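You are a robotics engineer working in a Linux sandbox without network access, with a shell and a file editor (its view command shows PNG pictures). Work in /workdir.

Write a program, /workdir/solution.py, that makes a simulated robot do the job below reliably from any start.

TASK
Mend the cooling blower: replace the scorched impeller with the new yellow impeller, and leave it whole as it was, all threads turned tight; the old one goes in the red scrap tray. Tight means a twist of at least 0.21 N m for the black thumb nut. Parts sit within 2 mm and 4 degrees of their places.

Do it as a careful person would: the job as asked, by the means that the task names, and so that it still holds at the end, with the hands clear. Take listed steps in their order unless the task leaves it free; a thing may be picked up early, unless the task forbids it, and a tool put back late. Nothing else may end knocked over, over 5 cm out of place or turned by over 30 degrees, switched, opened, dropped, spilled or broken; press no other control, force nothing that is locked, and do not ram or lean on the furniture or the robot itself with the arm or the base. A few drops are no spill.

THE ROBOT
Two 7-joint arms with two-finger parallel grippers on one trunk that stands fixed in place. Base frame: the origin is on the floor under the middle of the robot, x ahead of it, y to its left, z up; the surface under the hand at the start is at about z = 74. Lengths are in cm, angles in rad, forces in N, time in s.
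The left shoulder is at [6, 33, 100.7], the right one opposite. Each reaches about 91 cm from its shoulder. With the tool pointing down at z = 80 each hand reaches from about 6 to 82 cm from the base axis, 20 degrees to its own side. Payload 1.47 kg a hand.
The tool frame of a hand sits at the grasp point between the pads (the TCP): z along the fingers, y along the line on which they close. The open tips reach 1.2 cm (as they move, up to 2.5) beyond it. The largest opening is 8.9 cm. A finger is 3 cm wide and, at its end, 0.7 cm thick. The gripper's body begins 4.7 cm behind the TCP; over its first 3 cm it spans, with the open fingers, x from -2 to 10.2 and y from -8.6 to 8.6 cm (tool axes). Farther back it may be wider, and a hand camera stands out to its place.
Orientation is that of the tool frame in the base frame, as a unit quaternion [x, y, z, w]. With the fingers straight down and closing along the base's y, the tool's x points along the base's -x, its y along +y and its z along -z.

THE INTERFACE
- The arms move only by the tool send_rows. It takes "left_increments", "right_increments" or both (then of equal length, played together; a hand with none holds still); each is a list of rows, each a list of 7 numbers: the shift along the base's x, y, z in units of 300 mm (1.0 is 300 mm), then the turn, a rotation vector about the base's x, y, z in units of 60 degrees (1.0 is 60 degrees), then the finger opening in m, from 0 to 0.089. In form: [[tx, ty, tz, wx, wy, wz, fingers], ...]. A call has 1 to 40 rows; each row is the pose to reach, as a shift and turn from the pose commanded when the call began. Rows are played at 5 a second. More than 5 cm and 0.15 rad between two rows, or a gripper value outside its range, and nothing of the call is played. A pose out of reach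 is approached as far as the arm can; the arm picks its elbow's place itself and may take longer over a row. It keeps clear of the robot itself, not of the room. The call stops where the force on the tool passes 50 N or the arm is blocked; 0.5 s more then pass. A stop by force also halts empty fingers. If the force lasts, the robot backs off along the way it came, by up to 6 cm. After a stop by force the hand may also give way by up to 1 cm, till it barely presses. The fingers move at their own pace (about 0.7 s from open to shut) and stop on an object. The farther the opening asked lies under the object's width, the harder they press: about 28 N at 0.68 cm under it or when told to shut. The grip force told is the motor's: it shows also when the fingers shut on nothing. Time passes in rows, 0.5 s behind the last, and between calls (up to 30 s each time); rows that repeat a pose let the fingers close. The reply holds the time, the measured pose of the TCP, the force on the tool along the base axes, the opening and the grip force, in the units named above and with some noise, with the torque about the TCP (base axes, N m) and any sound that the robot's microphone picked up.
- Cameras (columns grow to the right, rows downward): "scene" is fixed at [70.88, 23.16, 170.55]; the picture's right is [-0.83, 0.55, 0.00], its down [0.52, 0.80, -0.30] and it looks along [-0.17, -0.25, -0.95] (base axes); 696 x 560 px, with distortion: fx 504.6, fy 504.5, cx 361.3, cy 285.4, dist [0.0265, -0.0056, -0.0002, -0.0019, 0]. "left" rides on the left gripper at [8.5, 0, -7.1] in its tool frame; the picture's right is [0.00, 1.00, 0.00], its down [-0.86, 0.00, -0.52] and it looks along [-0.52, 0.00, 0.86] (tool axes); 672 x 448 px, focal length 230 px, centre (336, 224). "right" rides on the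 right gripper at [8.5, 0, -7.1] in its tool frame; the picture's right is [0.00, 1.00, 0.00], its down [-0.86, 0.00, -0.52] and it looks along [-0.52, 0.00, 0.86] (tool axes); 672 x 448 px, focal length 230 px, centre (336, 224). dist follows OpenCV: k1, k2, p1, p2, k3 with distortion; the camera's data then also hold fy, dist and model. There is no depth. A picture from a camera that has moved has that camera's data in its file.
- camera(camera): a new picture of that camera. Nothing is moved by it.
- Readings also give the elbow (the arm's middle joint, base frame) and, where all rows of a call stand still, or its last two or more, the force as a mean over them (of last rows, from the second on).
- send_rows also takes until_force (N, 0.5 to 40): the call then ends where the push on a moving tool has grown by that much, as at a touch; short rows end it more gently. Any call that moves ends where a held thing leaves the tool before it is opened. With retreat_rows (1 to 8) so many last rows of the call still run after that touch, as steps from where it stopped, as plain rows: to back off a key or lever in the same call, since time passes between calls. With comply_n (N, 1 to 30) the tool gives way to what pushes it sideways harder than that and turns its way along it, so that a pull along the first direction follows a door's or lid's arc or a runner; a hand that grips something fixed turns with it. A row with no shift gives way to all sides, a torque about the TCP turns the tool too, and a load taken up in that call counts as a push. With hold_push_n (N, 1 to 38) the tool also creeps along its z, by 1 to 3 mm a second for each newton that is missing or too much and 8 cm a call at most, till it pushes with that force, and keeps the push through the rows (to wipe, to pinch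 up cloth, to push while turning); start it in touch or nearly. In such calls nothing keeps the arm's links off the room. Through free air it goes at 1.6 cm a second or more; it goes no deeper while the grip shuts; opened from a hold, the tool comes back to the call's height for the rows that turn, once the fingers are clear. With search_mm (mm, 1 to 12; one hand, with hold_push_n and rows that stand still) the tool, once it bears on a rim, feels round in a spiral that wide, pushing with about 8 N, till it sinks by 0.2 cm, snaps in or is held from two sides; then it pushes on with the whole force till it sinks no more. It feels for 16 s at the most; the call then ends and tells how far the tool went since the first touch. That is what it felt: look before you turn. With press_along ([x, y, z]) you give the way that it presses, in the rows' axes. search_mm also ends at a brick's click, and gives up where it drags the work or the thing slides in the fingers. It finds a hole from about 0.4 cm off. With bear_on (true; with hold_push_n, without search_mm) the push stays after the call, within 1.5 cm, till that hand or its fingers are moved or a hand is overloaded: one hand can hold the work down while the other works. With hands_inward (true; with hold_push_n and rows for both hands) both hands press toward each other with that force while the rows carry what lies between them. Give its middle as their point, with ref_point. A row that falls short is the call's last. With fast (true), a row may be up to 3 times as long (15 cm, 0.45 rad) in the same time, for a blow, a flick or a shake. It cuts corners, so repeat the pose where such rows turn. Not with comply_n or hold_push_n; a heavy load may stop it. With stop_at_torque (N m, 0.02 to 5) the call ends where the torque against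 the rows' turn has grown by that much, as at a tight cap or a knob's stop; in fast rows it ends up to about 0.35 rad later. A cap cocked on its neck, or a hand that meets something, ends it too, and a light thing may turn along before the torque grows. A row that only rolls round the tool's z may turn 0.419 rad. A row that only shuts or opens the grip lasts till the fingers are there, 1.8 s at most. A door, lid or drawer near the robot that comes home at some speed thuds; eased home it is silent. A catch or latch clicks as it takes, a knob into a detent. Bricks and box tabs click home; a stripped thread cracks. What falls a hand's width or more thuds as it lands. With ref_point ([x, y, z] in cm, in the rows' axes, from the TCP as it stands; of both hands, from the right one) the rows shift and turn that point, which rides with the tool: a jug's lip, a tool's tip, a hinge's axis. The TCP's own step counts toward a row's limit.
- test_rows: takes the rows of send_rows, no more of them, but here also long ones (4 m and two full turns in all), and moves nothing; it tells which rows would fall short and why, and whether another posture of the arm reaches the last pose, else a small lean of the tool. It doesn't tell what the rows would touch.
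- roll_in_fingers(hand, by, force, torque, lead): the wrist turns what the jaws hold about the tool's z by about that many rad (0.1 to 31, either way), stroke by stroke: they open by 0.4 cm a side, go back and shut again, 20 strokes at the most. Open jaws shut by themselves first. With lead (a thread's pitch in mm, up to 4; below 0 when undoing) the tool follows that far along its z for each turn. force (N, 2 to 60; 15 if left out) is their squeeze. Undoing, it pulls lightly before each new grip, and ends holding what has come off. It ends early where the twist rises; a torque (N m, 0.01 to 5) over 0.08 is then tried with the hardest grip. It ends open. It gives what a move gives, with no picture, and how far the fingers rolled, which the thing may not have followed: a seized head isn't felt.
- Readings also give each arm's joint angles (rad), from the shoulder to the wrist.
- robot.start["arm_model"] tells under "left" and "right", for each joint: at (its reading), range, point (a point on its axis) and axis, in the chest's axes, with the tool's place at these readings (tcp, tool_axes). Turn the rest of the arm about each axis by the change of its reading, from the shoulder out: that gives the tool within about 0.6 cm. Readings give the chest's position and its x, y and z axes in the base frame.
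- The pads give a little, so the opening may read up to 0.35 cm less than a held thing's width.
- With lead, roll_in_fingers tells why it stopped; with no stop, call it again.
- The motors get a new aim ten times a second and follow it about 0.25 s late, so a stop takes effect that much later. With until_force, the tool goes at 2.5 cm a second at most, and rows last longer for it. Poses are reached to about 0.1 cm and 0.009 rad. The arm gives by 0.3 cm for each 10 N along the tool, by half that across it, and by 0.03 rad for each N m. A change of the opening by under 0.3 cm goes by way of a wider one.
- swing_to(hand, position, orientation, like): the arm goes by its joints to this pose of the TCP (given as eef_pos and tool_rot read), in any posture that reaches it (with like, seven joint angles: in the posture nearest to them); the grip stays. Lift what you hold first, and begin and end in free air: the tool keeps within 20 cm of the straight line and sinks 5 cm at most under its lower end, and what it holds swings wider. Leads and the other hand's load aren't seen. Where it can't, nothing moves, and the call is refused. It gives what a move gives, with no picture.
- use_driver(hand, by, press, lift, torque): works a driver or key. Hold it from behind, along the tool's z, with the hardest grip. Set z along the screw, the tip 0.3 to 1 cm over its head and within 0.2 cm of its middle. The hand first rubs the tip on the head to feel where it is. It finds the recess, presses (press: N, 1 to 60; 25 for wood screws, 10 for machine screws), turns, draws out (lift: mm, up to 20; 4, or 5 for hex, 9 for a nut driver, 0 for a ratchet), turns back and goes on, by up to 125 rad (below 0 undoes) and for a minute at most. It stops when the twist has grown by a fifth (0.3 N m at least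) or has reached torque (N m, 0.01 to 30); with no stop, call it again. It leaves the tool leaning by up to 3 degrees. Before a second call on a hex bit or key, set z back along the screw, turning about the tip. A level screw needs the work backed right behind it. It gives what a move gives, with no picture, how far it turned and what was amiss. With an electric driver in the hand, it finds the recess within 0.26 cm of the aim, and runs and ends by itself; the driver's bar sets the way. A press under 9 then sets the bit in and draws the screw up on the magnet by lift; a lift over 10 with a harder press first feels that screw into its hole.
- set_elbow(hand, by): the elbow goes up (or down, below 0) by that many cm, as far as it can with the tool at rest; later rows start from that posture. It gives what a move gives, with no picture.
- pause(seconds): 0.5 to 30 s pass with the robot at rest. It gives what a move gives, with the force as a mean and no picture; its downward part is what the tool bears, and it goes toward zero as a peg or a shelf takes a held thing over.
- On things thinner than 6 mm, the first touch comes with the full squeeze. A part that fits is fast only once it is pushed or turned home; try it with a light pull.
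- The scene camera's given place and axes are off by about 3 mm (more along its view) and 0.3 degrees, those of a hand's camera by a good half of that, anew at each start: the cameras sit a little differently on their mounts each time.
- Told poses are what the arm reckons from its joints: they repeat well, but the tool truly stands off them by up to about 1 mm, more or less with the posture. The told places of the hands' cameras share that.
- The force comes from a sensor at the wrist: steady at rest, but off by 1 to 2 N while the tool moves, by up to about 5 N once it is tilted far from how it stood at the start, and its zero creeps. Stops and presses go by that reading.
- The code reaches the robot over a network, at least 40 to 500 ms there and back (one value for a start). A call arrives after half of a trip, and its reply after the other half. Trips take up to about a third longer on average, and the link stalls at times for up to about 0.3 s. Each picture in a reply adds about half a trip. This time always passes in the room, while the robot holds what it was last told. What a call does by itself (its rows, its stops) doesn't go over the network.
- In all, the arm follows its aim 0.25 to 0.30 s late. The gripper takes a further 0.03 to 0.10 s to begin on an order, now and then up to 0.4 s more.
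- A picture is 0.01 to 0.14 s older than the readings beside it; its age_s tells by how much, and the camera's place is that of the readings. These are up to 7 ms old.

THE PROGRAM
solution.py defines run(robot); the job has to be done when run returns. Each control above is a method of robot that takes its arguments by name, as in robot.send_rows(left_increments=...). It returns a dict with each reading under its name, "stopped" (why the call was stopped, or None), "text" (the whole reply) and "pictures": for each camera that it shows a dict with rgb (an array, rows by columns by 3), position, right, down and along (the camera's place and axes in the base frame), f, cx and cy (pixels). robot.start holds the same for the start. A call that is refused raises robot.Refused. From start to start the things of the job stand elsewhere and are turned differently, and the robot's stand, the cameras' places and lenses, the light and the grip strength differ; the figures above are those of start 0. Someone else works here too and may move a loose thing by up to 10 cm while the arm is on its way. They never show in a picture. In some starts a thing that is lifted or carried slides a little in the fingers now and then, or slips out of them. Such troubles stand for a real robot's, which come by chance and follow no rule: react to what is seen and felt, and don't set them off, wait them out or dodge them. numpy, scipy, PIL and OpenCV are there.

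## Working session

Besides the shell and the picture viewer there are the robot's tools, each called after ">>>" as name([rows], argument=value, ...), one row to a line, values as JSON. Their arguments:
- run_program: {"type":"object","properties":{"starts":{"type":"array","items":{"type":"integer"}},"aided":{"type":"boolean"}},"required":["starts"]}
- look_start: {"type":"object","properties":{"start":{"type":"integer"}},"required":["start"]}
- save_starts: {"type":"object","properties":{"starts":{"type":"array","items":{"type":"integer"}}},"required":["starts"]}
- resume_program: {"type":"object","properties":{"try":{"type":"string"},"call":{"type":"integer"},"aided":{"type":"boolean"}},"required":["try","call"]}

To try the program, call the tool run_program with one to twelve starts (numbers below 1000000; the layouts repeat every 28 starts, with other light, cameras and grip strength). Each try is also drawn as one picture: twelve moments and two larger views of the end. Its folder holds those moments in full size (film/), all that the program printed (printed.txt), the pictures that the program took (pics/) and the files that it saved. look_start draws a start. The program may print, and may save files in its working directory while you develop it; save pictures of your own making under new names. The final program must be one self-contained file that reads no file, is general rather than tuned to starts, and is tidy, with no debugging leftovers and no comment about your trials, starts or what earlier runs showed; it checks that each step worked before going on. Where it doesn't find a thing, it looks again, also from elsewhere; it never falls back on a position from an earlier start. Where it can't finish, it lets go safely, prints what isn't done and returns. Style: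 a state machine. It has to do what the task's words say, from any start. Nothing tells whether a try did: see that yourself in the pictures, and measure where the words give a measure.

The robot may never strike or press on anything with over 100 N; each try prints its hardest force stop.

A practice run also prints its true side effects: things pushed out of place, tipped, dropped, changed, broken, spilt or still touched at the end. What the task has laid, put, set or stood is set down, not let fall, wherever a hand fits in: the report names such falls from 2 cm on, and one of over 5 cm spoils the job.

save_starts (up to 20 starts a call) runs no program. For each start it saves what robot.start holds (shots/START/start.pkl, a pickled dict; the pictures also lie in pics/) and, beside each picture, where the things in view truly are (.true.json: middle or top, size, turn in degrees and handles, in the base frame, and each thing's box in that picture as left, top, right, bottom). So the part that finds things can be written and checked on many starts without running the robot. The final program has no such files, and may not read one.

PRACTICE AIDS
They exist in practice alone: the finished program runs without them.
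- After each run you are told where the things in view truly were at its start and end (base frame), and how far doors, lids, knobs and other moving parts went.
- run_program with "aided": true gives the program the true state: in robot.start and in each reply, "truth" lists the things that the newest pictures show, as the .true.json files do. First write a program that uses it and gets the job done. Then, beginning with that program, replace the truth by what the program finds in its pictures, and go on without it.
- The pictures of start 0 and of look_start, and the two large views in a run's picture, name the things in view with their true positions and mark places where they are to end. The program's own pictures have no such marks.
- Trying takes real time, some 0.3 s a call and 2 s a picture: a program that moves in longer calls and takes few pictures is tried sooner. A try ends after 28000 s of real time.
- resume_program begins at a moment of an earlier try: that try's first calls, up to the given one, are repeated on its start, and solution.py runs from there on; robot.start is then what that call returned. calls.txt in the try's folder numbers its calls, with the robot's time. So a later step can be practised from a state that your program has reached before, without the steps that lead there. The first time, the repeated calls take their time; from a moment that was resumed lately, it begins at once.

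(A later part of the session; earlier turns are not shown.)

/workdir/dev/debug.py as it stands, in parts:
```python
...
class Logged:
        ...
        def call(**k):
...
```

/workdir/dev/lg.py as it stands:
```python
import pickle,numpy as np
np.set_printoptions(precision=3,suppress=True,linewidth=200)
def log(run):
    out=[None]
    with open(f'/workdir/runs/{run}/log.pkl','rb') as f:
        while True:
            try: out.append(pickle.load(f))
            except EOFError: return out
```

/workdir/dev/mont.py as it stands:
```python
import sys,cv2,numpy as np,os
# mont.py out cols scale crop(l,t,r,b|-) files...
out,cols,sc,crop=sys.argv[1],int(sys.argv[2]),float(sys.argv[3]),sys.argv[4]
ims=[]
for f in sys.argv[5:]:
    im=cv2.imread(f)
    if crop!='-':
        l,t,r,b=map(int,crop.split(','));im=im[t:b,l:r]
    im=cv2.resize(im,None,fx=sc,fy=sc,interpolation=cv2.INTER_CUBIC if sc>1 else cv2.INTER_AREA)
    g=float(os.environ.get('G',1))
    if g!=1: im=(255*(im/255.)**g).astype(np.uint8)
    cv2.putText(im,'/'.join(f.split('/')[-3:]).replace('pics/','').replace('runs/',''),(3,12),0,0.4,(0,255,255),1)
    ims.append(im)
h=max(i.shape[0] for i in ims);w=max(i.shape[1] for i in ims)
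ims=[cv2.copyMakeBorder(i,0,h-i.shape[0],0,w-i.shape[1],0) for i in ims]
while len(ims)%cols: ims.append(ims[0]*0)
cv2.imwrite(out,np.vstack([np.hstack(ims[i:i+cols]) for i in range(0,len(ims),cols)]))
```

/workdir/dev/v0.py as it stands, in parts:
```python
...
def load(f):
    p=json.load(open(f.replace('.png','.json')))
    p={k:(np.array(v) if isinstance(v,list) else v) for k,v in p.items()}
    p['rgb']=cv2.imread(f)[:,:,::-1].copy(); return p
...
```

View /tmp/a.png

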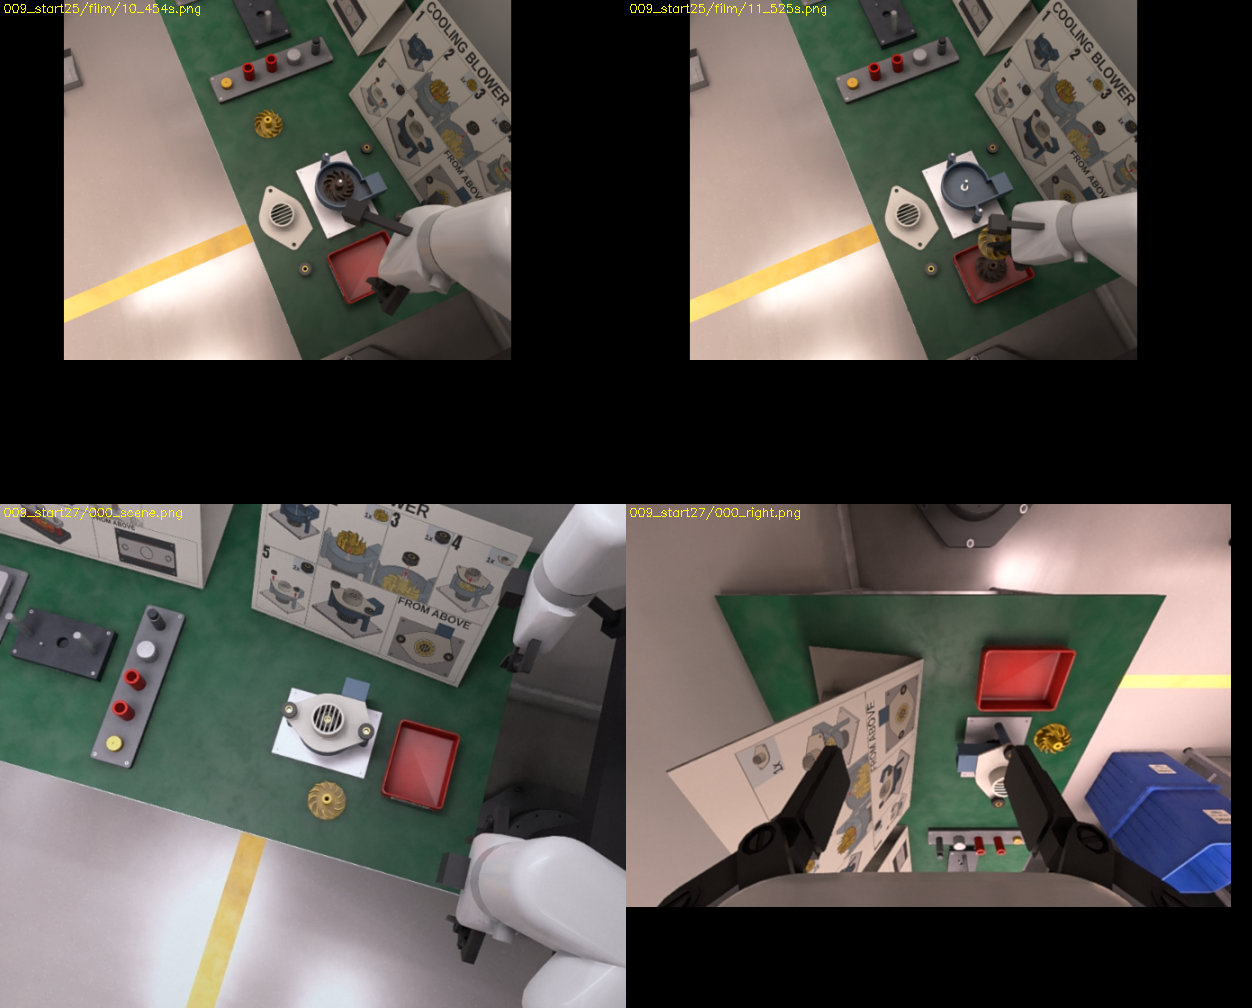

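```bash
cd /workdir && python3 - <<'E'
import sys,pickle; sys.path.insert(0,'/workdir/dev')
from lg import *
from scipy.spatial.transform import Rotation as R
for s in (0,2,5,8,11,13,25,27):
    L=log(f'009_start{s}')
    rows=[(r['right_elbow'][1],k,r) for k,(n,a,r) in enumerate(L[1:-1],1) if 'right_elbow' in r and k>9]
    rows.sort(key=lambda x:x[0])
    for y,k,r in rows[:2]:
        A=R.from_quat(r['right_tool_rot']).as_matrix()
        print(s,k,r['right_elbow'],r['right_eef_pos'],'h%.0f lean%.0f'%(np.degrees(np.arctan2(A[1,1],A[0,1]))+90,np.degrees(np.arccos(-A[2,2]))),r['right_joint angles'])
for s in range(28):
    r=pickle.load(open(f'shots/{s}/start.pkl','rb'))
    import json,glob
    t=[x for x in json.load(open(glob.glob(f'shots/{s}/pics/*scene.true.json')[0]))]
    if isinstance(t[0],str): t=json.load(open(glob.glob(f'shots/{s}/pics/*scene.true.json')[0]))['things']
    b=[x['centre'] for x in t if 'cover' in x['name']][0]
    print(s,'%.1f'%(r['right_elbow'][1]-b[1]),np.round(r['right_eef_pos']),np.round(r['right_joint angles'][:3],1),end=' | ' if s%2==0 else '\n')
print(r['arm_model']['right'])
E
```

```text
0 513 [4.92, -32.69, 130.39] [43.17, -16.25, 88.29] h24 lean12 [0.305, -0.209, 0.124, 2.59, 0.033, 0.553, -0.016]
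0 264 [-8.59, -32.31, 126.71] [33.05, -26.98, 109.67] h13 lean0 [0.002, -0.688, 0.138, 2.255, 0.091, 1.566, -0.112]
2 373 [-8.19, -35.39, 126.79] [33.01, -26.98, 109.61] h13 lean0 [0.178, -0.682, 0.028, 2.26, 0.014, 1.559, -0.017]
2 374 [-8.19, -35.39, 126.79] [32.99, -26.98, 109.73] h13 lean1 [0.18, -0.682, 0.028, 2.257, 0.012, 1.56, -0.019]
5 185 [27.59, -35.9, 120.99] [61.48, -13.0, 85.03] h125 lean0 [-0.314, 0.693, 0.833, 1.656, -0.572, 1.049, -1.484]
5 186 [27.59, -35.9, 120.99] [61.48, -13.0, 85.03] h125 lean0 [-0.314, 0.695, 0.833, 1.656, -0.572, 1.049, -1.484]
8 179 [29.4, -34.3, 119.0] [61.49, -8.02, 84.98] h129 lean0 [-0.227, 0.785, 0.878, 1.55, -0.648, 1.115, -1.456]
8 180 [29.4, -34.3, 119.0] [61.49, -8.01, 84.99] h129 lean0 [-0.227, 0.785, 0.878, 1.548, -0.648, 1.117, -1.459]
11 106 [30.41, -39.3, 116.49] [63.29, -13.05, 84.66] h124 lean0 [-0.436, 0.923, 1.098, 1.546, -0.86, 1.21, -1.349]
11 107 [30.38, -39.21, 116.52] [63.3, -13.04, 84.67] h124 lean0 [-0.436, 0.922, 1.098, 1.546, -0.86, 1.21, -1.351]
13 618 [1.62, -35.1, 130.08] [34.78, -9.23, 88.39] h39 lean12 [0.571, -0.34, 0.127, 2.709, 0.075, 0.555, -0.051]
13 339 [-3.58, -33.5, 128.9] [34.48, -14.16, 88.26] h34 lean12 [0.253, -0.489, 0.365, 2.803, 0.305, 0.604, -0.227]
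25 275 [12.88, -43.51, 127.71] [47.22, -9.15, 90.84] h61 lean36 [-1.405, 0.44, 1.785, 2.602, -0.276, 0.143, -0.527]
25 271 [13.79, -43.19, 127.61] [51.27, -12.76, 90.52] h54 lean37 [-1.337, 0.422, 1.632, 2.55, -0.243, 0.101, -0.532]
27 327 [-8.2, -35.32, 126.78] [32.97, -27.07, 109.71] h12 lean0 [0.171, -0.681, 0.03, 2.255, 0.019, 1.564, -0.023]
27 328 [-8.2, -35.32, 126.78] [32.97, -27.07, 109.71] h12 lean0 [0.171, -0.681, 0.03, 2.255, 0.019, 1.564, -0.023]
0 -34.0 [ 35. -17. 110.] [ 0.5 -0.5  0. ] | 1 -33.8 [ 42. -19. 105.] [ 0.7 -0.3 -0.3]
2 -34.4 [ 39. -31. 110.] [ 1.  -0.7 -0.7] | 3 -34.0 [ 43. -16. 103.] [ 1.  -0.3 -0.5]
4 -34.3 [ 37. -14. 111.] [ 0.7 -0.4 -0.1] | 5 -35.2 [ 40. -23. 108.] [ 1.3 -0.7 -0.8]
6 -34.1 [ 43. -16. 107.] [ 1.  -0.3 -0.5] | 7 -15.1 [ 45. -35. 104.] [-1.  -0.4  0.8]
8 -32.5 [ 46. -26. 103.] [ 1.1 -0.3 -0.8] | 9 -34.0 [ 35. -17. 111.] [ 0.5 -0.5  0. ]
10 -33.4 [ 34. -19. 111.] [ 0.4 -0.5  0.1] | 11 -33.4 [ 40. -31. 104.] [ 0.9 -0.6 -0.7]
12 -32.9 [ 40. -24. 104.] [ 0.3 -0.4 -0.1] | 13 -32.7 [ 42. -20. 107.] [ 1.  -0.4 -0.6]
14 -34.2 [ 39. -24. 109.] [ 0.9 -0.5 -0.4] | 15 -32.8 [ 38. -26. 111.] [ 0.7 -0.5 -0.3]
16 -34.3 [ 40. -24. 111.] [ 0.9 -0.5 -0.5] | 17 -33.8 [ 35. -17. 113.] [ 0.5 -0.5  0. ]
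18 -34.1 [ 39. -24. 104.] [ 0.8 -0.5 -0.5] | 19 -33.8 [ 43. -18. 108.] [ 0.8 -0.3 -0.3]
20 -34.6 [ 41. -21. 105.] [ 1.1 -0.5 -0.6] | 21 -35.2 [ 40. -24. 109.] [ 1.3 -0.7 -0.7]
22 -34.3 [ 36. -15. 110.] [ 0.6 -0.4 -0.1] | 23 -34.0 [ 39. -24. 105.] [ 0.8 -0.5 -0.4]
24 -6.8 [ 43. -36. 106.] [-1.1 -0.6  0.8] | 25 -34.4 [ 40. -23. 104.] [ 0.9 -0.5 -0.5]
26 -33.4 [ 34. -20. 112.] [ 1.1 -0.7 -0.4] | 27 -33.7 [ 43. -17. 102.] [ 0.8 -0.3 -0.4]
{'at': [0.80547, -0.28309, -0.36128, 2.1567, -0.10402, 1.25192, -2.6515], 'range': [[-3.05433, 3.05433], [-2.02458, 2.05949], [-3.05433, 3.05433], [-0.05236, 3.15905], [-3.05433, 3.05433], [-1.65806, 3.10669], [-3.05433, 3.05433]], 'point': [[6.0, -33.0, 0.0], [6.0, -33.0, 0.0], [0.33, -38.9, 28.13], [4.94, -36.79, 29.51], [36.14, -21.05, 26.09], [36.14, -21.05, 26.09], [42.85, -17.47, 16.39]], 'axis': [[0.0, 0.0, 1.0], [-0.7212, 0.6927, 0.0], [-0.1935, -0.2014, 0.9602], [-0.4394, 0.8928, 0.0987], [0.8378, 0.447, -0.3134], [-0.4707, 0.8823, 0.0001], [0.0001, 0.0001, -1.0]], 'slides': [False, False, False, False, False, False, False], 'tcp': [42.85, -17.47, 1.41], 'tool_axes': [[-1.0, 0.0, -0.0001], [0.0, 1.0, 0.0001], [0.0001, 0.0001, -1.0]]}
```

```bash
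cd /workdir && awk '/^fit the cover/,0' runs/009_start2/printed.txt | cut -c1-150 | sed -E 's/ F=.* w=/ w=/' | head -34; echo; awk '/^fit the yellow/,0' runs/009_start8/printed.txt | grep -E '#|truth|^  [A-Z]|^fit|left the' | cut -c1-170
```

```text
fit the cover
   362 r 1 t=660 p=[66.42, -13.01, 87.84] h=115.6 w=3.97 g=0.0 j3=0.4   
   363 r 13 t=663 p=[60.62, -2.73, 88.25] h=29.0 w=3.97 g=0.1 j3=0.2   
   364 camera right
   365 r 9 t=666 p=[66.4, 0.79, 87.9] h=90.4 w=7.16 g=0.1 j3=0.3   
   366 r 4 t=667 p=[66.52, 0.63, 80.89] h=90.2 w=7.16 g=0.1 j3=0.3   
   367 camera right
      truth blower cover (71.7, 1.7, 75.5) -179.0 0
  PICK_UP: the cover is no longer where it was seen
   368 r 5 t=670 p=[66.44, 0.7, 87.93] h=90.3 w=7.16 g=0.1 j3=0.3   
   369 r 9 t=672 p=[60.51, -2.69, 88.17] h=29.1 w=7.16 g=0.1 j3=0.2   
   370 camera right
   371 r 2 t=674 p=[65.62, -1.42, 88.21] h=28.1 w=8.88 g=0.1 j3=0.2   
   372 camera right
   373 r 16 t=678 p=[33.01, -26.98, 109.61] h=12.5 w=8.88 g=0.1 j3=0.0   
   374 l 21 t=683 p=[71.4, 1.88, 88.08] h=-25.5 w=7.21 g=0.1 j3=0.0   
   375 l 4 t=685 p=[71.27, 1.92, 80.86] h=-25.4 w=7.21 g=0.1 j3=0.0   
   376 camera left
   # pick left 6.0 -25.455 False [71.554  1.75  76.735] 0.039 [71.633  1.668 76.91 ] 1.195
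   377 l 1 t=686 p=[71.39, 1.72, 80.83] h=-25.4 w=7.21 g=0.0 j3=0.0   
   378 l 13 t=689 p=[71.41, 1.74, 77.13] h=-25.4 w=7.21 g=0.1 j3=0.0 {'until_force': 4.0}  
   379 l 1 t=691 p=[71.41, 1.76, 77.12] h=-25.4 w=5.59 g=27.4 j3=0.0   
   380 camera left
   # held [-0.006  0.008  0.093]
   381 l 8 t=694 p=[71.37, 1.7, 88.28] h=-25.4 w=5.59 g=28.2 j3=0.0   
   382 l 13 t=697 p=[47.59, -24.15, 88.3] h=-26.6 w=5.59 g=28.0 j3=0.1   
  SET_ASIDE: the left hand fell short of its aim
   383 l 2 t=698 p=[47.49, -24.16, 88.29] h=-26.6 w=5.59 g=27.2 j3=0.1   
  SET_ASIDE: the left hand fell short of its aim
   384 l 2 t=699 p=[47.49, -24.16, 88.28] h=-26.6 w=5.59 g=27.3 j3=0.1   
  SET_ASIDE: the left hand fell short of its aim
   385 l 2 t=700 p=[47.49, -24.16, 88.28] h=-26.6 w=5.59 g=27.7 j3=0.1   
  SET_ASIDE: the left hand fell short of its aim
   386 l 2 t=701 p=[47.49, -24.16, 88.28] h=-26.6 w=5.59 g=27.8 j3=0.1   

fit the yellow impeller
      truth scorched impeller (46.6, -11.4, 76.0) -136.0 0
      truth leaflet (113.5, -38.4, 87.3) 180.0 0
   # pick right 12.0 15.018 False [ 78.501 -13.541  77.2  ] 0.013 [ 78.499 -13.528  77.2  ] 0.0
   # held [-0.012 -0.012  0.005]
      truth yellow impeller (42.3, 2.4, 75.6) -147.0 0
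   # pick right 0.0 44.265 True [42.324  2.406 77.267] 0.005 [42.294  2.371 77.2  ] 0.0
      truth yellow impeller (42.4, 2.4, 75.6) -147.0 0
   # held [ 0.03  -0.019 -0.025]
      truth yellow impeller (61.5, -8.1, 85.7) -165.0 1
   # slid [0.502 0.018 0.001] [-0.019 -0.018  3.187]
   # cover False [61.416 -8.062 84.63 ] -20.143
  SET_ASIDE: the yellow impeller has slid in the fingers
      truth yellow impeller (42.4, 2.5, 75.6) -145.0 0
   # pick right 0.0 44.264 True [42.34   2.432 77.217] 0.003 [42.329  2.426 77.2  ] 0.0
      truth yellow impeller (42.3, 2.5, 75.6) -144.0 0
   # held [-0.006 -0.026 -0.015]
      truth yellow impeller (61.5, -8.1, 86.2) -164.0 1
   # slid [-0.009  0.002  0.   ] [ 0.005 -0.018  3.224]
   # cover False [61.489 -8.069 84.6  ] -19.707
   # entry [ 0.043 -0.008  3.58 ]
   # seated [ 0.053  0.002 -0.02 ]
      truth yellow impeller (61.5, -8.0, 80.6) -164.0 0
   # fitted [ 0.051 -0.011  3.2  ]
fit the shaft nut
   # pick right 0.0 43.357 True [48.587  7.216 75.583] 0.002 [48.545  7.175 75.5  ] 0.0
      truth black thumb nut (48.6, 7.2, 74.8) -116.0 1
   # held [-0.113 -0.049  0.05 ]
      truth black thumb nut (61.5, -7.9, 85.4) -31.0 1
   # slid [-0. -0. -0.] [-0.031  0.023  1.481]
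   # cover False [61.456 -8.058 84.68 ] 85.744
   # entry [ 0.014 -0.03   0.71 ]
   # seated [ 0.014 -0.03   0.71 ]
   # started [0.079 0.068 0.61 ]
      truth black thumb nut (61.5, -8.0, 82.9) -52.0 0
   # tight [-0.042  0.015  1.5  ]
fit the cover
   # pick right 0.0 90.862 True [61.403  5.586 76.97 ] 0.021 [61.381  5.609 77.   ] 0.862
   # held [-0.034 -0.055 -0.062]
  FIT: the right hand fell short of its aim
      truth blower cover (61.7, -7.4, 86.4) 180.0 90
   # slid None [-0.017 -0.039  2.95 ]
   # cover None [61.627 -8.216 84.92 ] -0.272
  SET_ASIDE: the cover has slid in the fingers
   444 r 14 t=772 p=[63.39, -17.47, 85.37] h=86.9 F=[0.2, -0.5, 1.2] T=[0.09, -0.01, -0.02] w=0.0 g=22.8 j3=0.3  STOP stopped in row 5 (right hand): the held thing left t
  SET_ASIDE: it slipped out of the fingers
      truth blower cover (65.1, -10.2, 82.9) -170.0 177
  PICK_UP: the cover is not to be seen
  PICK_UP: the cover is not to be seen
  PICK_UP: the cover is not to be seen
  PICK_UP: the cover is not to be seen
  PICK_UP: the cover is not to be seen
```

```bash
cd /workdir && sed -n '/^   43[3-9] /p;/^   44[0-4] /p' runs/009_start8/printed.txt | cut -c1-165; cat > dev/pic.py <<'E'
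import sys,glob,re
# pic.py run call... -> picture files of these camera calls
sys.path.insert(0,'/workdir/dev')
def pics(run):
    calls=[int(m.group(1)) for m in (re.match(r'   (\d+) camera',l) for l in open(f'/workdir/runs/{run}/printed.txt')) if m]
    files=sorted((f for f in glob.glob(f'/workdir/runs/{run}/pics/*.png') if '/000_' not in f),key=lambda f:int(f.split('/')[-1].split('_')[0]))
    return dict(zip(calls,files))
if __name__=='__main__':
    P=pics(sys.argv[1]); print(*[P[min(P,key=lambda c:abs(c-int(a)-.1))] for a in sys.argv[2:]])
E
python3 dev/mont.py /tmp/a.png 2 1 - $(python3 dev/pic.py 009_start8 436 442 446 448)
```

```text
   433 r 4 t=756 p=[61.41, 5.62, 81.06] h=90.8 F=[0.1, -0.4, 1.0] T=[0.09, 0.02, -0.03] w=7.16 g=0.1 j3=0.3   
   434 camera right
   435 r 14 t=760 p=[61.42, 5.64, 76.89] h=90.8 F=[0.2, -0.6, 1.0] T=[0.12, 0.03, -0.04] w=7.16 g=0.0 j3=0.3 {'until_force': 4.0}  
   436 r 1 t=762 p=[61.4, 5.62, 76.91] h=90.8 F=[-0.4, -0.8, 0.9] T=[0.09, 0.07, -0.02] w=5.61 g=28.1 j3=0.3   
   437 camera right
   438 r 8 t=765 p=[61.38, 5.65, 88.12] h=90.8 F=[-0.2, -0.9, 0.0] T=[0.15, -0.01, -0.05] w=5.61 g=28.0 j3=0.3   
   439 r 5 t=767 p=[61.66, -7.91, 88.48] h=89.8 F=[0.8, 1.2, 4.4] T=[0.21, -0.06, -0.05] w=5.56 g=26.9 j3=0.3   
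   440 r 1 t=768 p=[61.78, -7.91, 88.2] h=89.8 F=[0.1, -0.9, 18.3] T=[0.29, 0.11, -0.02] w=5.48 g=26.0 j3=0.3   
   441 r 1 t=769 p=[61.73, -7.95, 88.15] h=89.8 F=[4.6, 1.5, 16.2] T=[0.4, -0.15, -0.1] w=5.48 g=25.5 j3=0.3   
   442 r 1 t=770 p=[61.67, -8.17, 87.83] h=89.7 F=[3.3, -1.7, 25.6] T=[0.18, 0.05, -0.06] w=5.48 g=26.7 j3=0.3   
   443 camera right
   444 r 14 t=772 p=[63.39, -17.47, 85.37] h=86.9 F=[0.2, -0.5, 1.2] T=[0.09, -0.01, -0.02] w=0.0 g=22.8 j3=0.3  STOP stopped in row 5 (right hand): the held thing l
```

View /tmp/a.png

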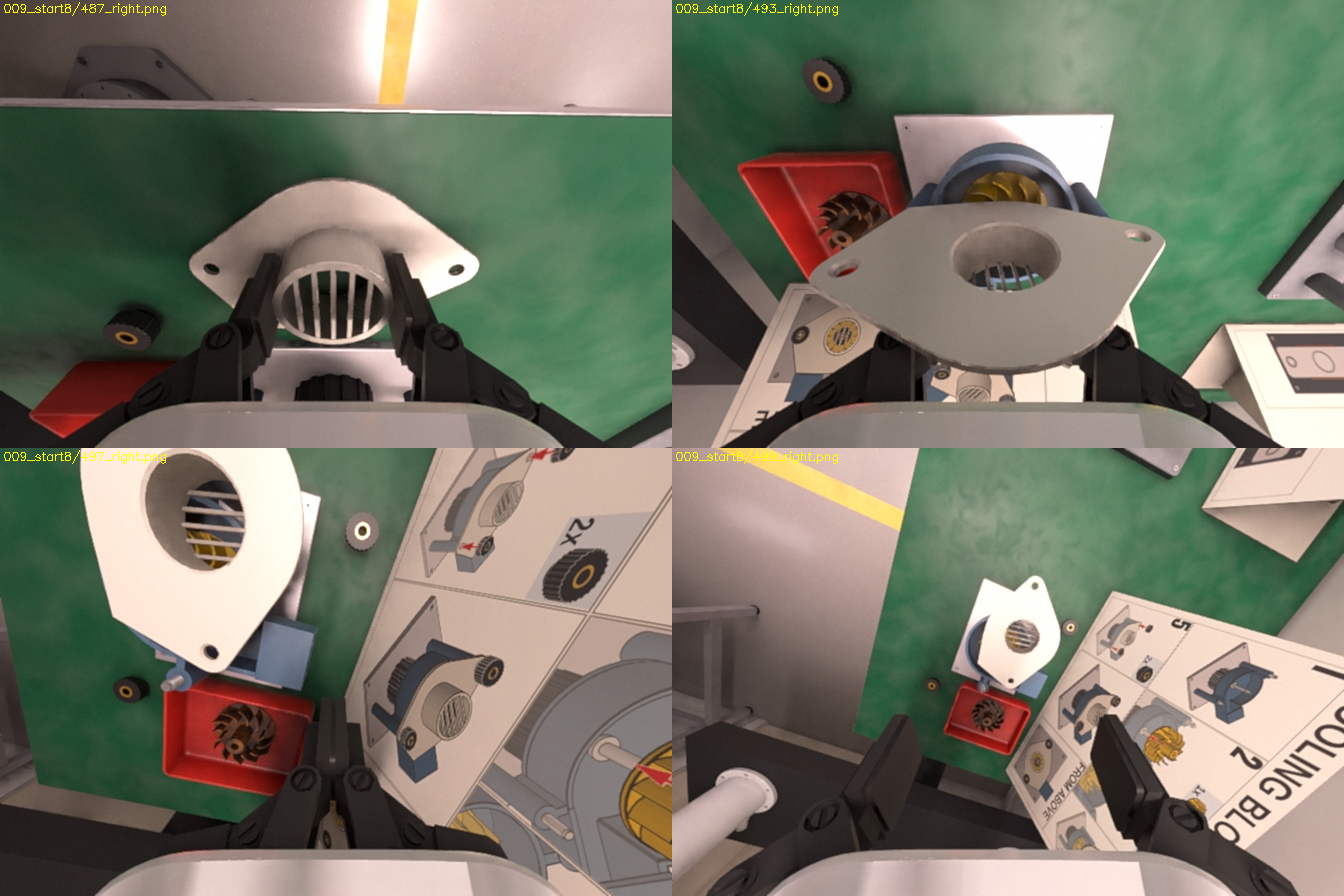

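```bash
cd /workdir && python3 - <<'E'
import sys,pickle; sys.path.insert(0,'/workdir/dev')
from lg import *
from scipy.spatial.transform import Rotation as R
L=log('009_start8')
print([t for t in L[438][2]['truth'] if 'cover' in t['name']])
for run in (0,2,5,8,11,13,25,27):
  L=log(f'009_start{run}'); last=None
  for k,(n,a,r) in enumerate(L[1:],1):
    if 'right_eef_pos' not in r: continue
    p=np.array(r['right_eef_pos']); A=R.from_quat(r['right_tool_rot']).as_matrix()
    if r['right_gripper_force']<5: last=None; continue
    c=[t for t in r.get('truth',[]) if 'centre' in t and abs(min(t['size'][:2])-{2:6.8,3:2.8,6:10.5,5:10.5}.get(round(r['right_grip_width']),0))<.2]
    if not c: continue
    t=min(c,key=lambda t:np.linalg.norm(t['centre']-p))
    rel=(t['centre']-p)@A
    if np.linalg.norm(rel)>6: continue
    if last is not None and (np.linalg.norm(rel-last[0])>0.25 or abs(t['tilt']-last[1])>2): print(run,k,t['name'],last,rel,t['tilt'],t['yaw'],r['right_gripper_force'])
    last=rel,t['tilt']
E
```

```text
[{'name': 'blower cover', 'centre': [61.4, 5.5, 85.2], 'size': [16.0, 10.5, 3.0], 'yaw': -180.0, 'tilt': 16, 'foot_top_z': [82.1, 88.3]}]
5 414 black thumb nut (array([0.015, 0.009, 1.93 ]), 3) [ 0.021 -0.005  1.91 ] 0 -26.0 27.5
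8 281 yellow impeller (array([ 0.045, -0.035,  3.1  ]), 0) [ 0.038 -0.008  3.62 ] 0 -164.0 28.7
8 438 blower cover (array([-0.01 ,  0.002,  1.41 ]), 0) [-0.13   0.022  2.921] 16 -180.0 28.0
8 439 blower cover (array([-0.13 ,  0.022,  2.921]), 16) [0.793 0.027 1.987] 82 178.0 26.9
8 442 blower cover (array([ 0.74 , -0.047,  1.754]), 84) [0.776 0.02  1.427] 90 180.0 26.7
11 409 black thumb nut (array([0.158, 0.035, 2.08 ]), 3) [0.038 0.004 1.97 ] 0 -29.0 24.2
13 354 black thumb nut (array([0.003, 0.059, 1.98 ]), 3) [-0.027  0.038  1.89 ] 0 -31.0 28.6
13 639 black thumb nut (array([-0.031,  0.021,  1.88 ]), 3) [-0.092  0.014  1.89 ] 0 -32.0 27.6
25 271 yellow impeller (array([-1.264, -0.089,  2.818]), 2) [-1.217  0.176  2.746] 3 30.0 20.9
27 409 black thumb nut (array([-0.045, -0.019,  1.92 ]), 3) [-0.077 -0.005  1.899] 0 -45.0 27.8
27 685 black thumb nut (array([ 0.101, -0.016,  1.78 ]), 3) [0.069 0.01  1.86 ] 0 -30.0 28.1
```

```bash
cd /workdir && python3 - <<'E'
import sys,pickle; sys.path.insert(0,'/workdir/dev')
from lg import *
from scipy.spatial.transform import Rotation as R
for run in (0,11,13,27):
  L=log(f'009_start{run}'); seq=[]
  for k,(n,a,r) in enumerate(L[1:],1):
    rows=a.get('right_increments')
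    if rows and len(rows)==1 and abs(rows[0][5]+2/60)<1e-6 and rows[0][6]==0:
        p=np.array(r['right_eef_pos'])
        t=min([t for t in r['truth'] if 'thumb' in t['name']],key=lambda t:np.linalg.norm(t['centre']-p))
        seq.append('%.2f/%d'%(r['right_torque'][2],t['yaw'])); g=r['right_gripper_force']
    elif seq: print(run,k,g,' '.join(seq[:26])); seq=[]
E
grep -c crack runs/009*/printed.txt | tr '\n' ' '
```

```text
0 379 28.1 0.26/-43 0.21/-45 0.25/-47 0.19/-47 0.23/-48 0.21/-48 0.31/-49
0 509 27.8 0.04/-26 0.07/-28 0.09/-30 0.08/-32 0.09/-34 0.14/-36 0.15/-38 0.13/-40 0.15/-42 0.19/-43 0.18/-43 0.15/-43 0.17/-43 0.18/-43 0.22/-44 0.25/-45 0.29/-47 0.22/-48 0.26/-49 0.29/-50 0.33/-51 0.28/-51 0.20/-51 0.22/-51 0.23/-51 0.18/-52
0 622 27.8 0.13/-38 0.17/-40 0.19/-41 0.23/-43 0.21/-44 0.21/-45 0.26/-47 0.31/-48 0.31/-49 0.28/-50 0.37/-51 0.33/-52 0.33/-53 0.33/-53 0.27/-53 0.16/-54 0.23/-54 0.08/-54 0.20/-54 0.25/-54 0.22/-54 0.24/-55 0.24/-55 0.24/-55 0.33/-55 0.31/-55
11 364 24.9 0.19/-39 0.14/-41 0.25/-43 0.31/-44
11 496 24.8 0.11/-42 0.14/-44 0.20/-46 0.25/-48 0.23/-49 0.27/-51 0.26/-52 0.25/-52 0.24/-52 0.22/-52 0.17/-52 0.13/-52 0.14/-52 0.15/-52 0.17/-53 0.19/-53 0.20/-53 0.26/-53 0.25/-53 0.24/-53 0.18/-54 0.22/-54 0.20/-54 0.16/-54 0.15/-54 0.19/-54
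11 607 25.0 0.20/-39 0.17/-41 0.20/-42 0.18/-44 0.25/-46 0.29/-47 0.30/-48 0.25/-48 0.26/-49 0.24/-49 0.19/-49 0.21/-49 0.14/-49 0.12/-49 0.13/-49 0.16/-50 0.15/-50 0.26/-50 0.28/-50 0.22/-50 0.24/-51 0.24/-51 0.19/-51 0.16/-51 0.19/-51 0.14/-51
13 421 27.8 0.06/-29 0.05/-31 0.06/-33 0.08/-35 0.10/-37 0.12/-39 0.16/-40 0.20/-42 0.19/-44 0.20/-45 0.19/-45 0.16/-46 0.17/-46 0.26/-46 0.24/-47 0.25/-48 0.30/-49 0.34/-51
13 614 28.0 0.12/156 0.13/154 0.18/152 0.20/150 0.26/149 0.15/148 0.20/148 0.17/148 0.20/147 0.27/146 0.31/144 0.29/144 0.35/143 0.40/141 0.34/141 0.29/140 0.32/140 0.28/140 0.25/140 0.25/139 0.05/139 0.20/139 0.17/139 0.12/139 0.19/139 0.24/139
13 728 27.9 0.12/-41 0.13/-43 0.21/-45 0.15/-47 0.26/-49 0.24/-51 0.26/-52 0.35/-54 0.34/-55 0.36/-56 0.30/-57 0.43/-58 0.32/-58 0.32/-59 0.30/-59 0.25/-59 0.26/-59 0.19/-59 0.14/-60 0.16/-60 0.19/-60 0.22/-60 0.24/-60 0.25/-60 0.28/-60 0.30/-61
27 478 28.5 0.05/-35 0.05/-37 0.04/-39 0.05/-41 0.08/-43 0.08/-45 0.07/-47 0.09/-49 0.08/-51 0.14/-53 0.16/-55 0.15/-57 0.18/-59 0.22/-60 0.17/-63 0.31/-64
27 667 27.5 0.08/-108 0.13/-109 0.16/-109 0.13/-110 0.07/-112 0.18/-113 0.19/-114 0.21/-115 0.23/-116 0.28/-118 0.34/-119 0.31/-120 0.28/-120 0.24/-120 0.20/-120 0.21/-121 0.17/-121 0.15/-121 0.16/-121 0.13/-121 0.14/-121 0.17/-121 0.17/-121 0.28/-121 0.26/-122 0.28/-122
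27 773 28.0 0.12/-38 0.17/-40 0.20/-42 0.20/-43 0.23/-44 0.20/-45 0.25/-47 0.25/-47 0.31/-48 0.28/-49 0.25/-49 0.23/-49 0.22/-49 0.10/-50 0.15/-50 0.16/-50 0.08/-50 0.09/-50 0.18/-50 0.22/-50 0.24/-50 0.23/-50 0.21/-51 0.18/-51 0.22/-51 0.20/-51
runs/009_start0/printed.txt:0 runs/009_start11/printed.txt:0 runs/009_start13/printed.txt:0 runs/009_start2/printed.txt:0 runs/009_start25/printed.txt:0 runs/009_start27/printed.txt:0 runs/009_start5/printed.txt:0 runs/009_start8/printed.txt:0 
```

```bash
cd /workdir
grep -h -A3 '# cover (' runs/009*/printed.txt | grep -E '# cover|# entry|# searched' | cut -c1-130; grep -hE '# (entry|searched)' runs/009*/printed.txt | tr -s ' ' | tr '\n' ';' | cut -c1-1800; echo; grep -hE '# (fitted|tight|ring-seat)' runs/009*/printed.txt | tr -s ' ' | tr '\n' ';'; grep -h '# measure' runs/009*/printed.txt | cut -c1-150
```

```text
   # cover (array([61.472, -2.978, 84.59 ]), np.float64(-0.3373293634550365)) [61.479 -3.033 84.19 ] 0.127
   # cover (array([ 56.591, -12.926,  84.71 ]), np.float64(0.09809748213539926)) [ 56.63  -13.027  84.31 ] 0.178
   # cover (array([66.578, -8.007, 84.52 ]), np.float64(-1.0977521167103497)) [66.62  -8.023 84.12 ] -0.471
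   # cover (array([66.384, -2.916, 84.55 ]), np.float64(-0.14738658310659866)) [66.401 -2.979 84.15 ] 0.371
   # cover (array([ 61.414, -12.794,  84.79 ]), np.float64(0.049568372562270376)) [ 61.479 -12.911  84.39 ] -0.188
 # entry [-0.006 -0.027 3.56 ]; # entry [ 0.04 -0.039 0.7 ]; # entry [-0.007 0.008 0.79 ]; # entry [ 0.031 -0.067 0.691]; # entry [ 0.073 -0.046 0.741]; # entry [-0.009 0.011 3.97 ]; # searched [-0.051 -0.026 -0.01 ]; # entry [ 0.06 -0.022 0.741]; # entry [0.036 0.022 0.82 ]; # entry [ 0.023 -0.071 0.6 ]; # entry [0.013 0.016 0.68 ]; # entry [-0.036 -0.002 3.601]; # entry [-0.007 -0.086 0.63 ]; # entry [0.017 0.022 0.76 ]; # entry [ 0.011 -0.001 0.75 ]; # entry [-0.027 -0.004 0.67 ]; # entry [-0.006 -0.001 3.61 ]; # entry [-0.004 -0.068 0.67 ]; # entry [ 0.017 -0.026 3.56 ]; # entry [ 0.022 -0.035 0.699]; # entry [0.001 0.01 0.83 ]; # entry [ 0.02 -0.017 0.77 ]; # entry [ 0.055 -0.017 0.71 ]; # entry [0.024 0.037 3.66 ]; # entry [0.014 0.043 0.72 ]; # entry [-0.035 0.021 0.77 ]; # entry [ 0.056 -0.001 0.67 ]; # entry [0.002 0.004 0.65 ]; # entry [ 0.043 -0.008 3.58 ]; # entry [ 0.014 -0.03 0.71 ];

 # ring-seat [-0.039 0.069 1.5 ]; # ring-seat [-0.012 0.041 1.5 ]; # ring-seat [-0.005 0.003 1.5 ]; # fitted [ 0.023 -0.026 3.2 ]; # tight [0.021 0.019 1.5 ]; # fitted [0.043 0.039 3. ]; # tight [ 0.008 -0.001 1.5 ]; # tight [-0.007 -0.039 1.5 ]; # ring-seat [-0.024 -0.008 1.5 ]; # ring-seat [-0.047 -0.002 1.5 ]; # ring-seat [-0.04 0.014 1.5 ]; # fitted [-0.002 -0.027 3.2 ]; # tight [ 0.015 -0.027 1.5 ]; # fitted [0.066 0.041 3. ]; # tight [-0.012 -0.055 1.5 ]; # tight [ 0.004 -0.011 1.5 ]; # ring-seat [-0.01 -0.007 1.5 ]; # ring-seat [ 0.001 -0.011 1.5 ]; # ring-seat [-0.013 -0.005 1.5 ]; # fitted [ 0.009 -0.002 3.2 ]; # tight [0.012 0.017 1.5 ]; # fitted [0.038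 0.007 3. ]; # tight [ 0.025 -0.017 1.5 ]; # tight [ 0.01 -0.032 1.5 ]; # ring-seat [ 0.008 -0.012 1.5 ]; # ring-seat [ 0.072 -0.034 1.5 ]; # ring-seat [ 0.037 -0.016 1.5 ]; # fitted [ 0.009 -0.004 3.2 ]; # tight [-0.018 0.022 1.5 ]; # ring-seat [0.01 0.007 1.5 ]; # ring-seat [ 0.053 -0.03 1.5 ]; # ring-seat [ 0.031 -0.032 1.5 ]; # ring-seat [-0.012 -0.012 1.5 ]; # ring-seat [ 0.039 -0.032 1.5 ]; # ring-seat [ 0.015 -0.022 1.5 ]; # fitted [0.044 0.001 3.2 ]; # tight [ 0.024 -0.005 1.5 ]; # fitted [ 0.073 -0.002 3. ]; # tight [ 0.045 -0.025 1.5 ]; # tight [0.021 0.031 1.5 ]; # ring-seat [-0.006 0.026 1.5 ]; # ring-seat [0.047 0.005 1.5 ]; # ring-seat [-0.011 0.003 1.5 ]; # fitted [0.022 0.027 3.2 ]; # tight [0.015 0.023 1.5 ]; # fitted [-0.015 0.005 3. ]; # tight [ 0.015 -0.03 1.5 ]; # tight [-0.007 0.01 1.5 ]; # ring-seat [0.024 0.039 1.5 ]; # ring-seat [ 0.024 -0. 1.5 ]; # ring-seat [ 0.035 -0.026 1.5 ]; # fitted [ 0.051 -0.011 3.2 ]; # tight [-0.042 0.015 1.5 ];   # measure [54.647 -3.041 83.22 ] [68.236 -3.048 83.219] [-0.008  0.011 -0.048  0.     0.002  0.003] 0.05 [61.442 -3.044 73.97 ] -0.031 [ 0.178  0.1
   # measure [ 49.671 -13.052  83.77 ] [ 63.307 -13.053  83.768] [ 0.041 -0.127  0.385  0.001  0.001  0.001] -0.4 [ 56.489 -13.052  74.07 ] -0.004 [ 0
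   # measure [59.731 -8.035 83.565] [73.318 -8.048 83.564] [ 0.094 -0.027  0.264  0.    -0.     0.002] -0.255 [66.525 -8.041 74.01 ] -0.053 [-0.047 -0
   # measure [ 59.655 -12.99   83.298] [ 73.192 -12.975  83.292] [ 0.242 -0.086  0.051  0.001 -0.001  0.   ] -0.088 [ 66.424 -12.982  73.91 ] 0.065 [ 
   # measure [54.667 -8.037 83.389] [68.229 -8.007 83.39 ] [ 0.026  0.088  0.138  0.    -0.005 -0.002] -0.079 [61.448 -8.022 74.01 ] 0.129 [ 0.734 -0.
   # measure [59.661 -2.988 83.508] [73.241 -2.96  83.511] [ 0.081 -0.256  0.103 -0.    -0.002 -0.   ] -0.218 [66.451 -2.974 73.99 ] 0.121 [ 1.15  -0.
   # measure [ 54.66  -13.015  83.545] [ 68.215 -12.993  83.547] [-0.106 -0.023  0.255 -0.     0.001  0.001] -0.225 [ 61.438 -13.004  74.02 ] 0.093 [ 
   # measure [54.663 -8.037 83.312] [68.243 -8.053 83.314] [ 0.164 -0.184 -0.081 -0.002  0.002 -0.   ] -0.012 [61.453 -8.045 74.   ] -0.067 [-0.012  0
```

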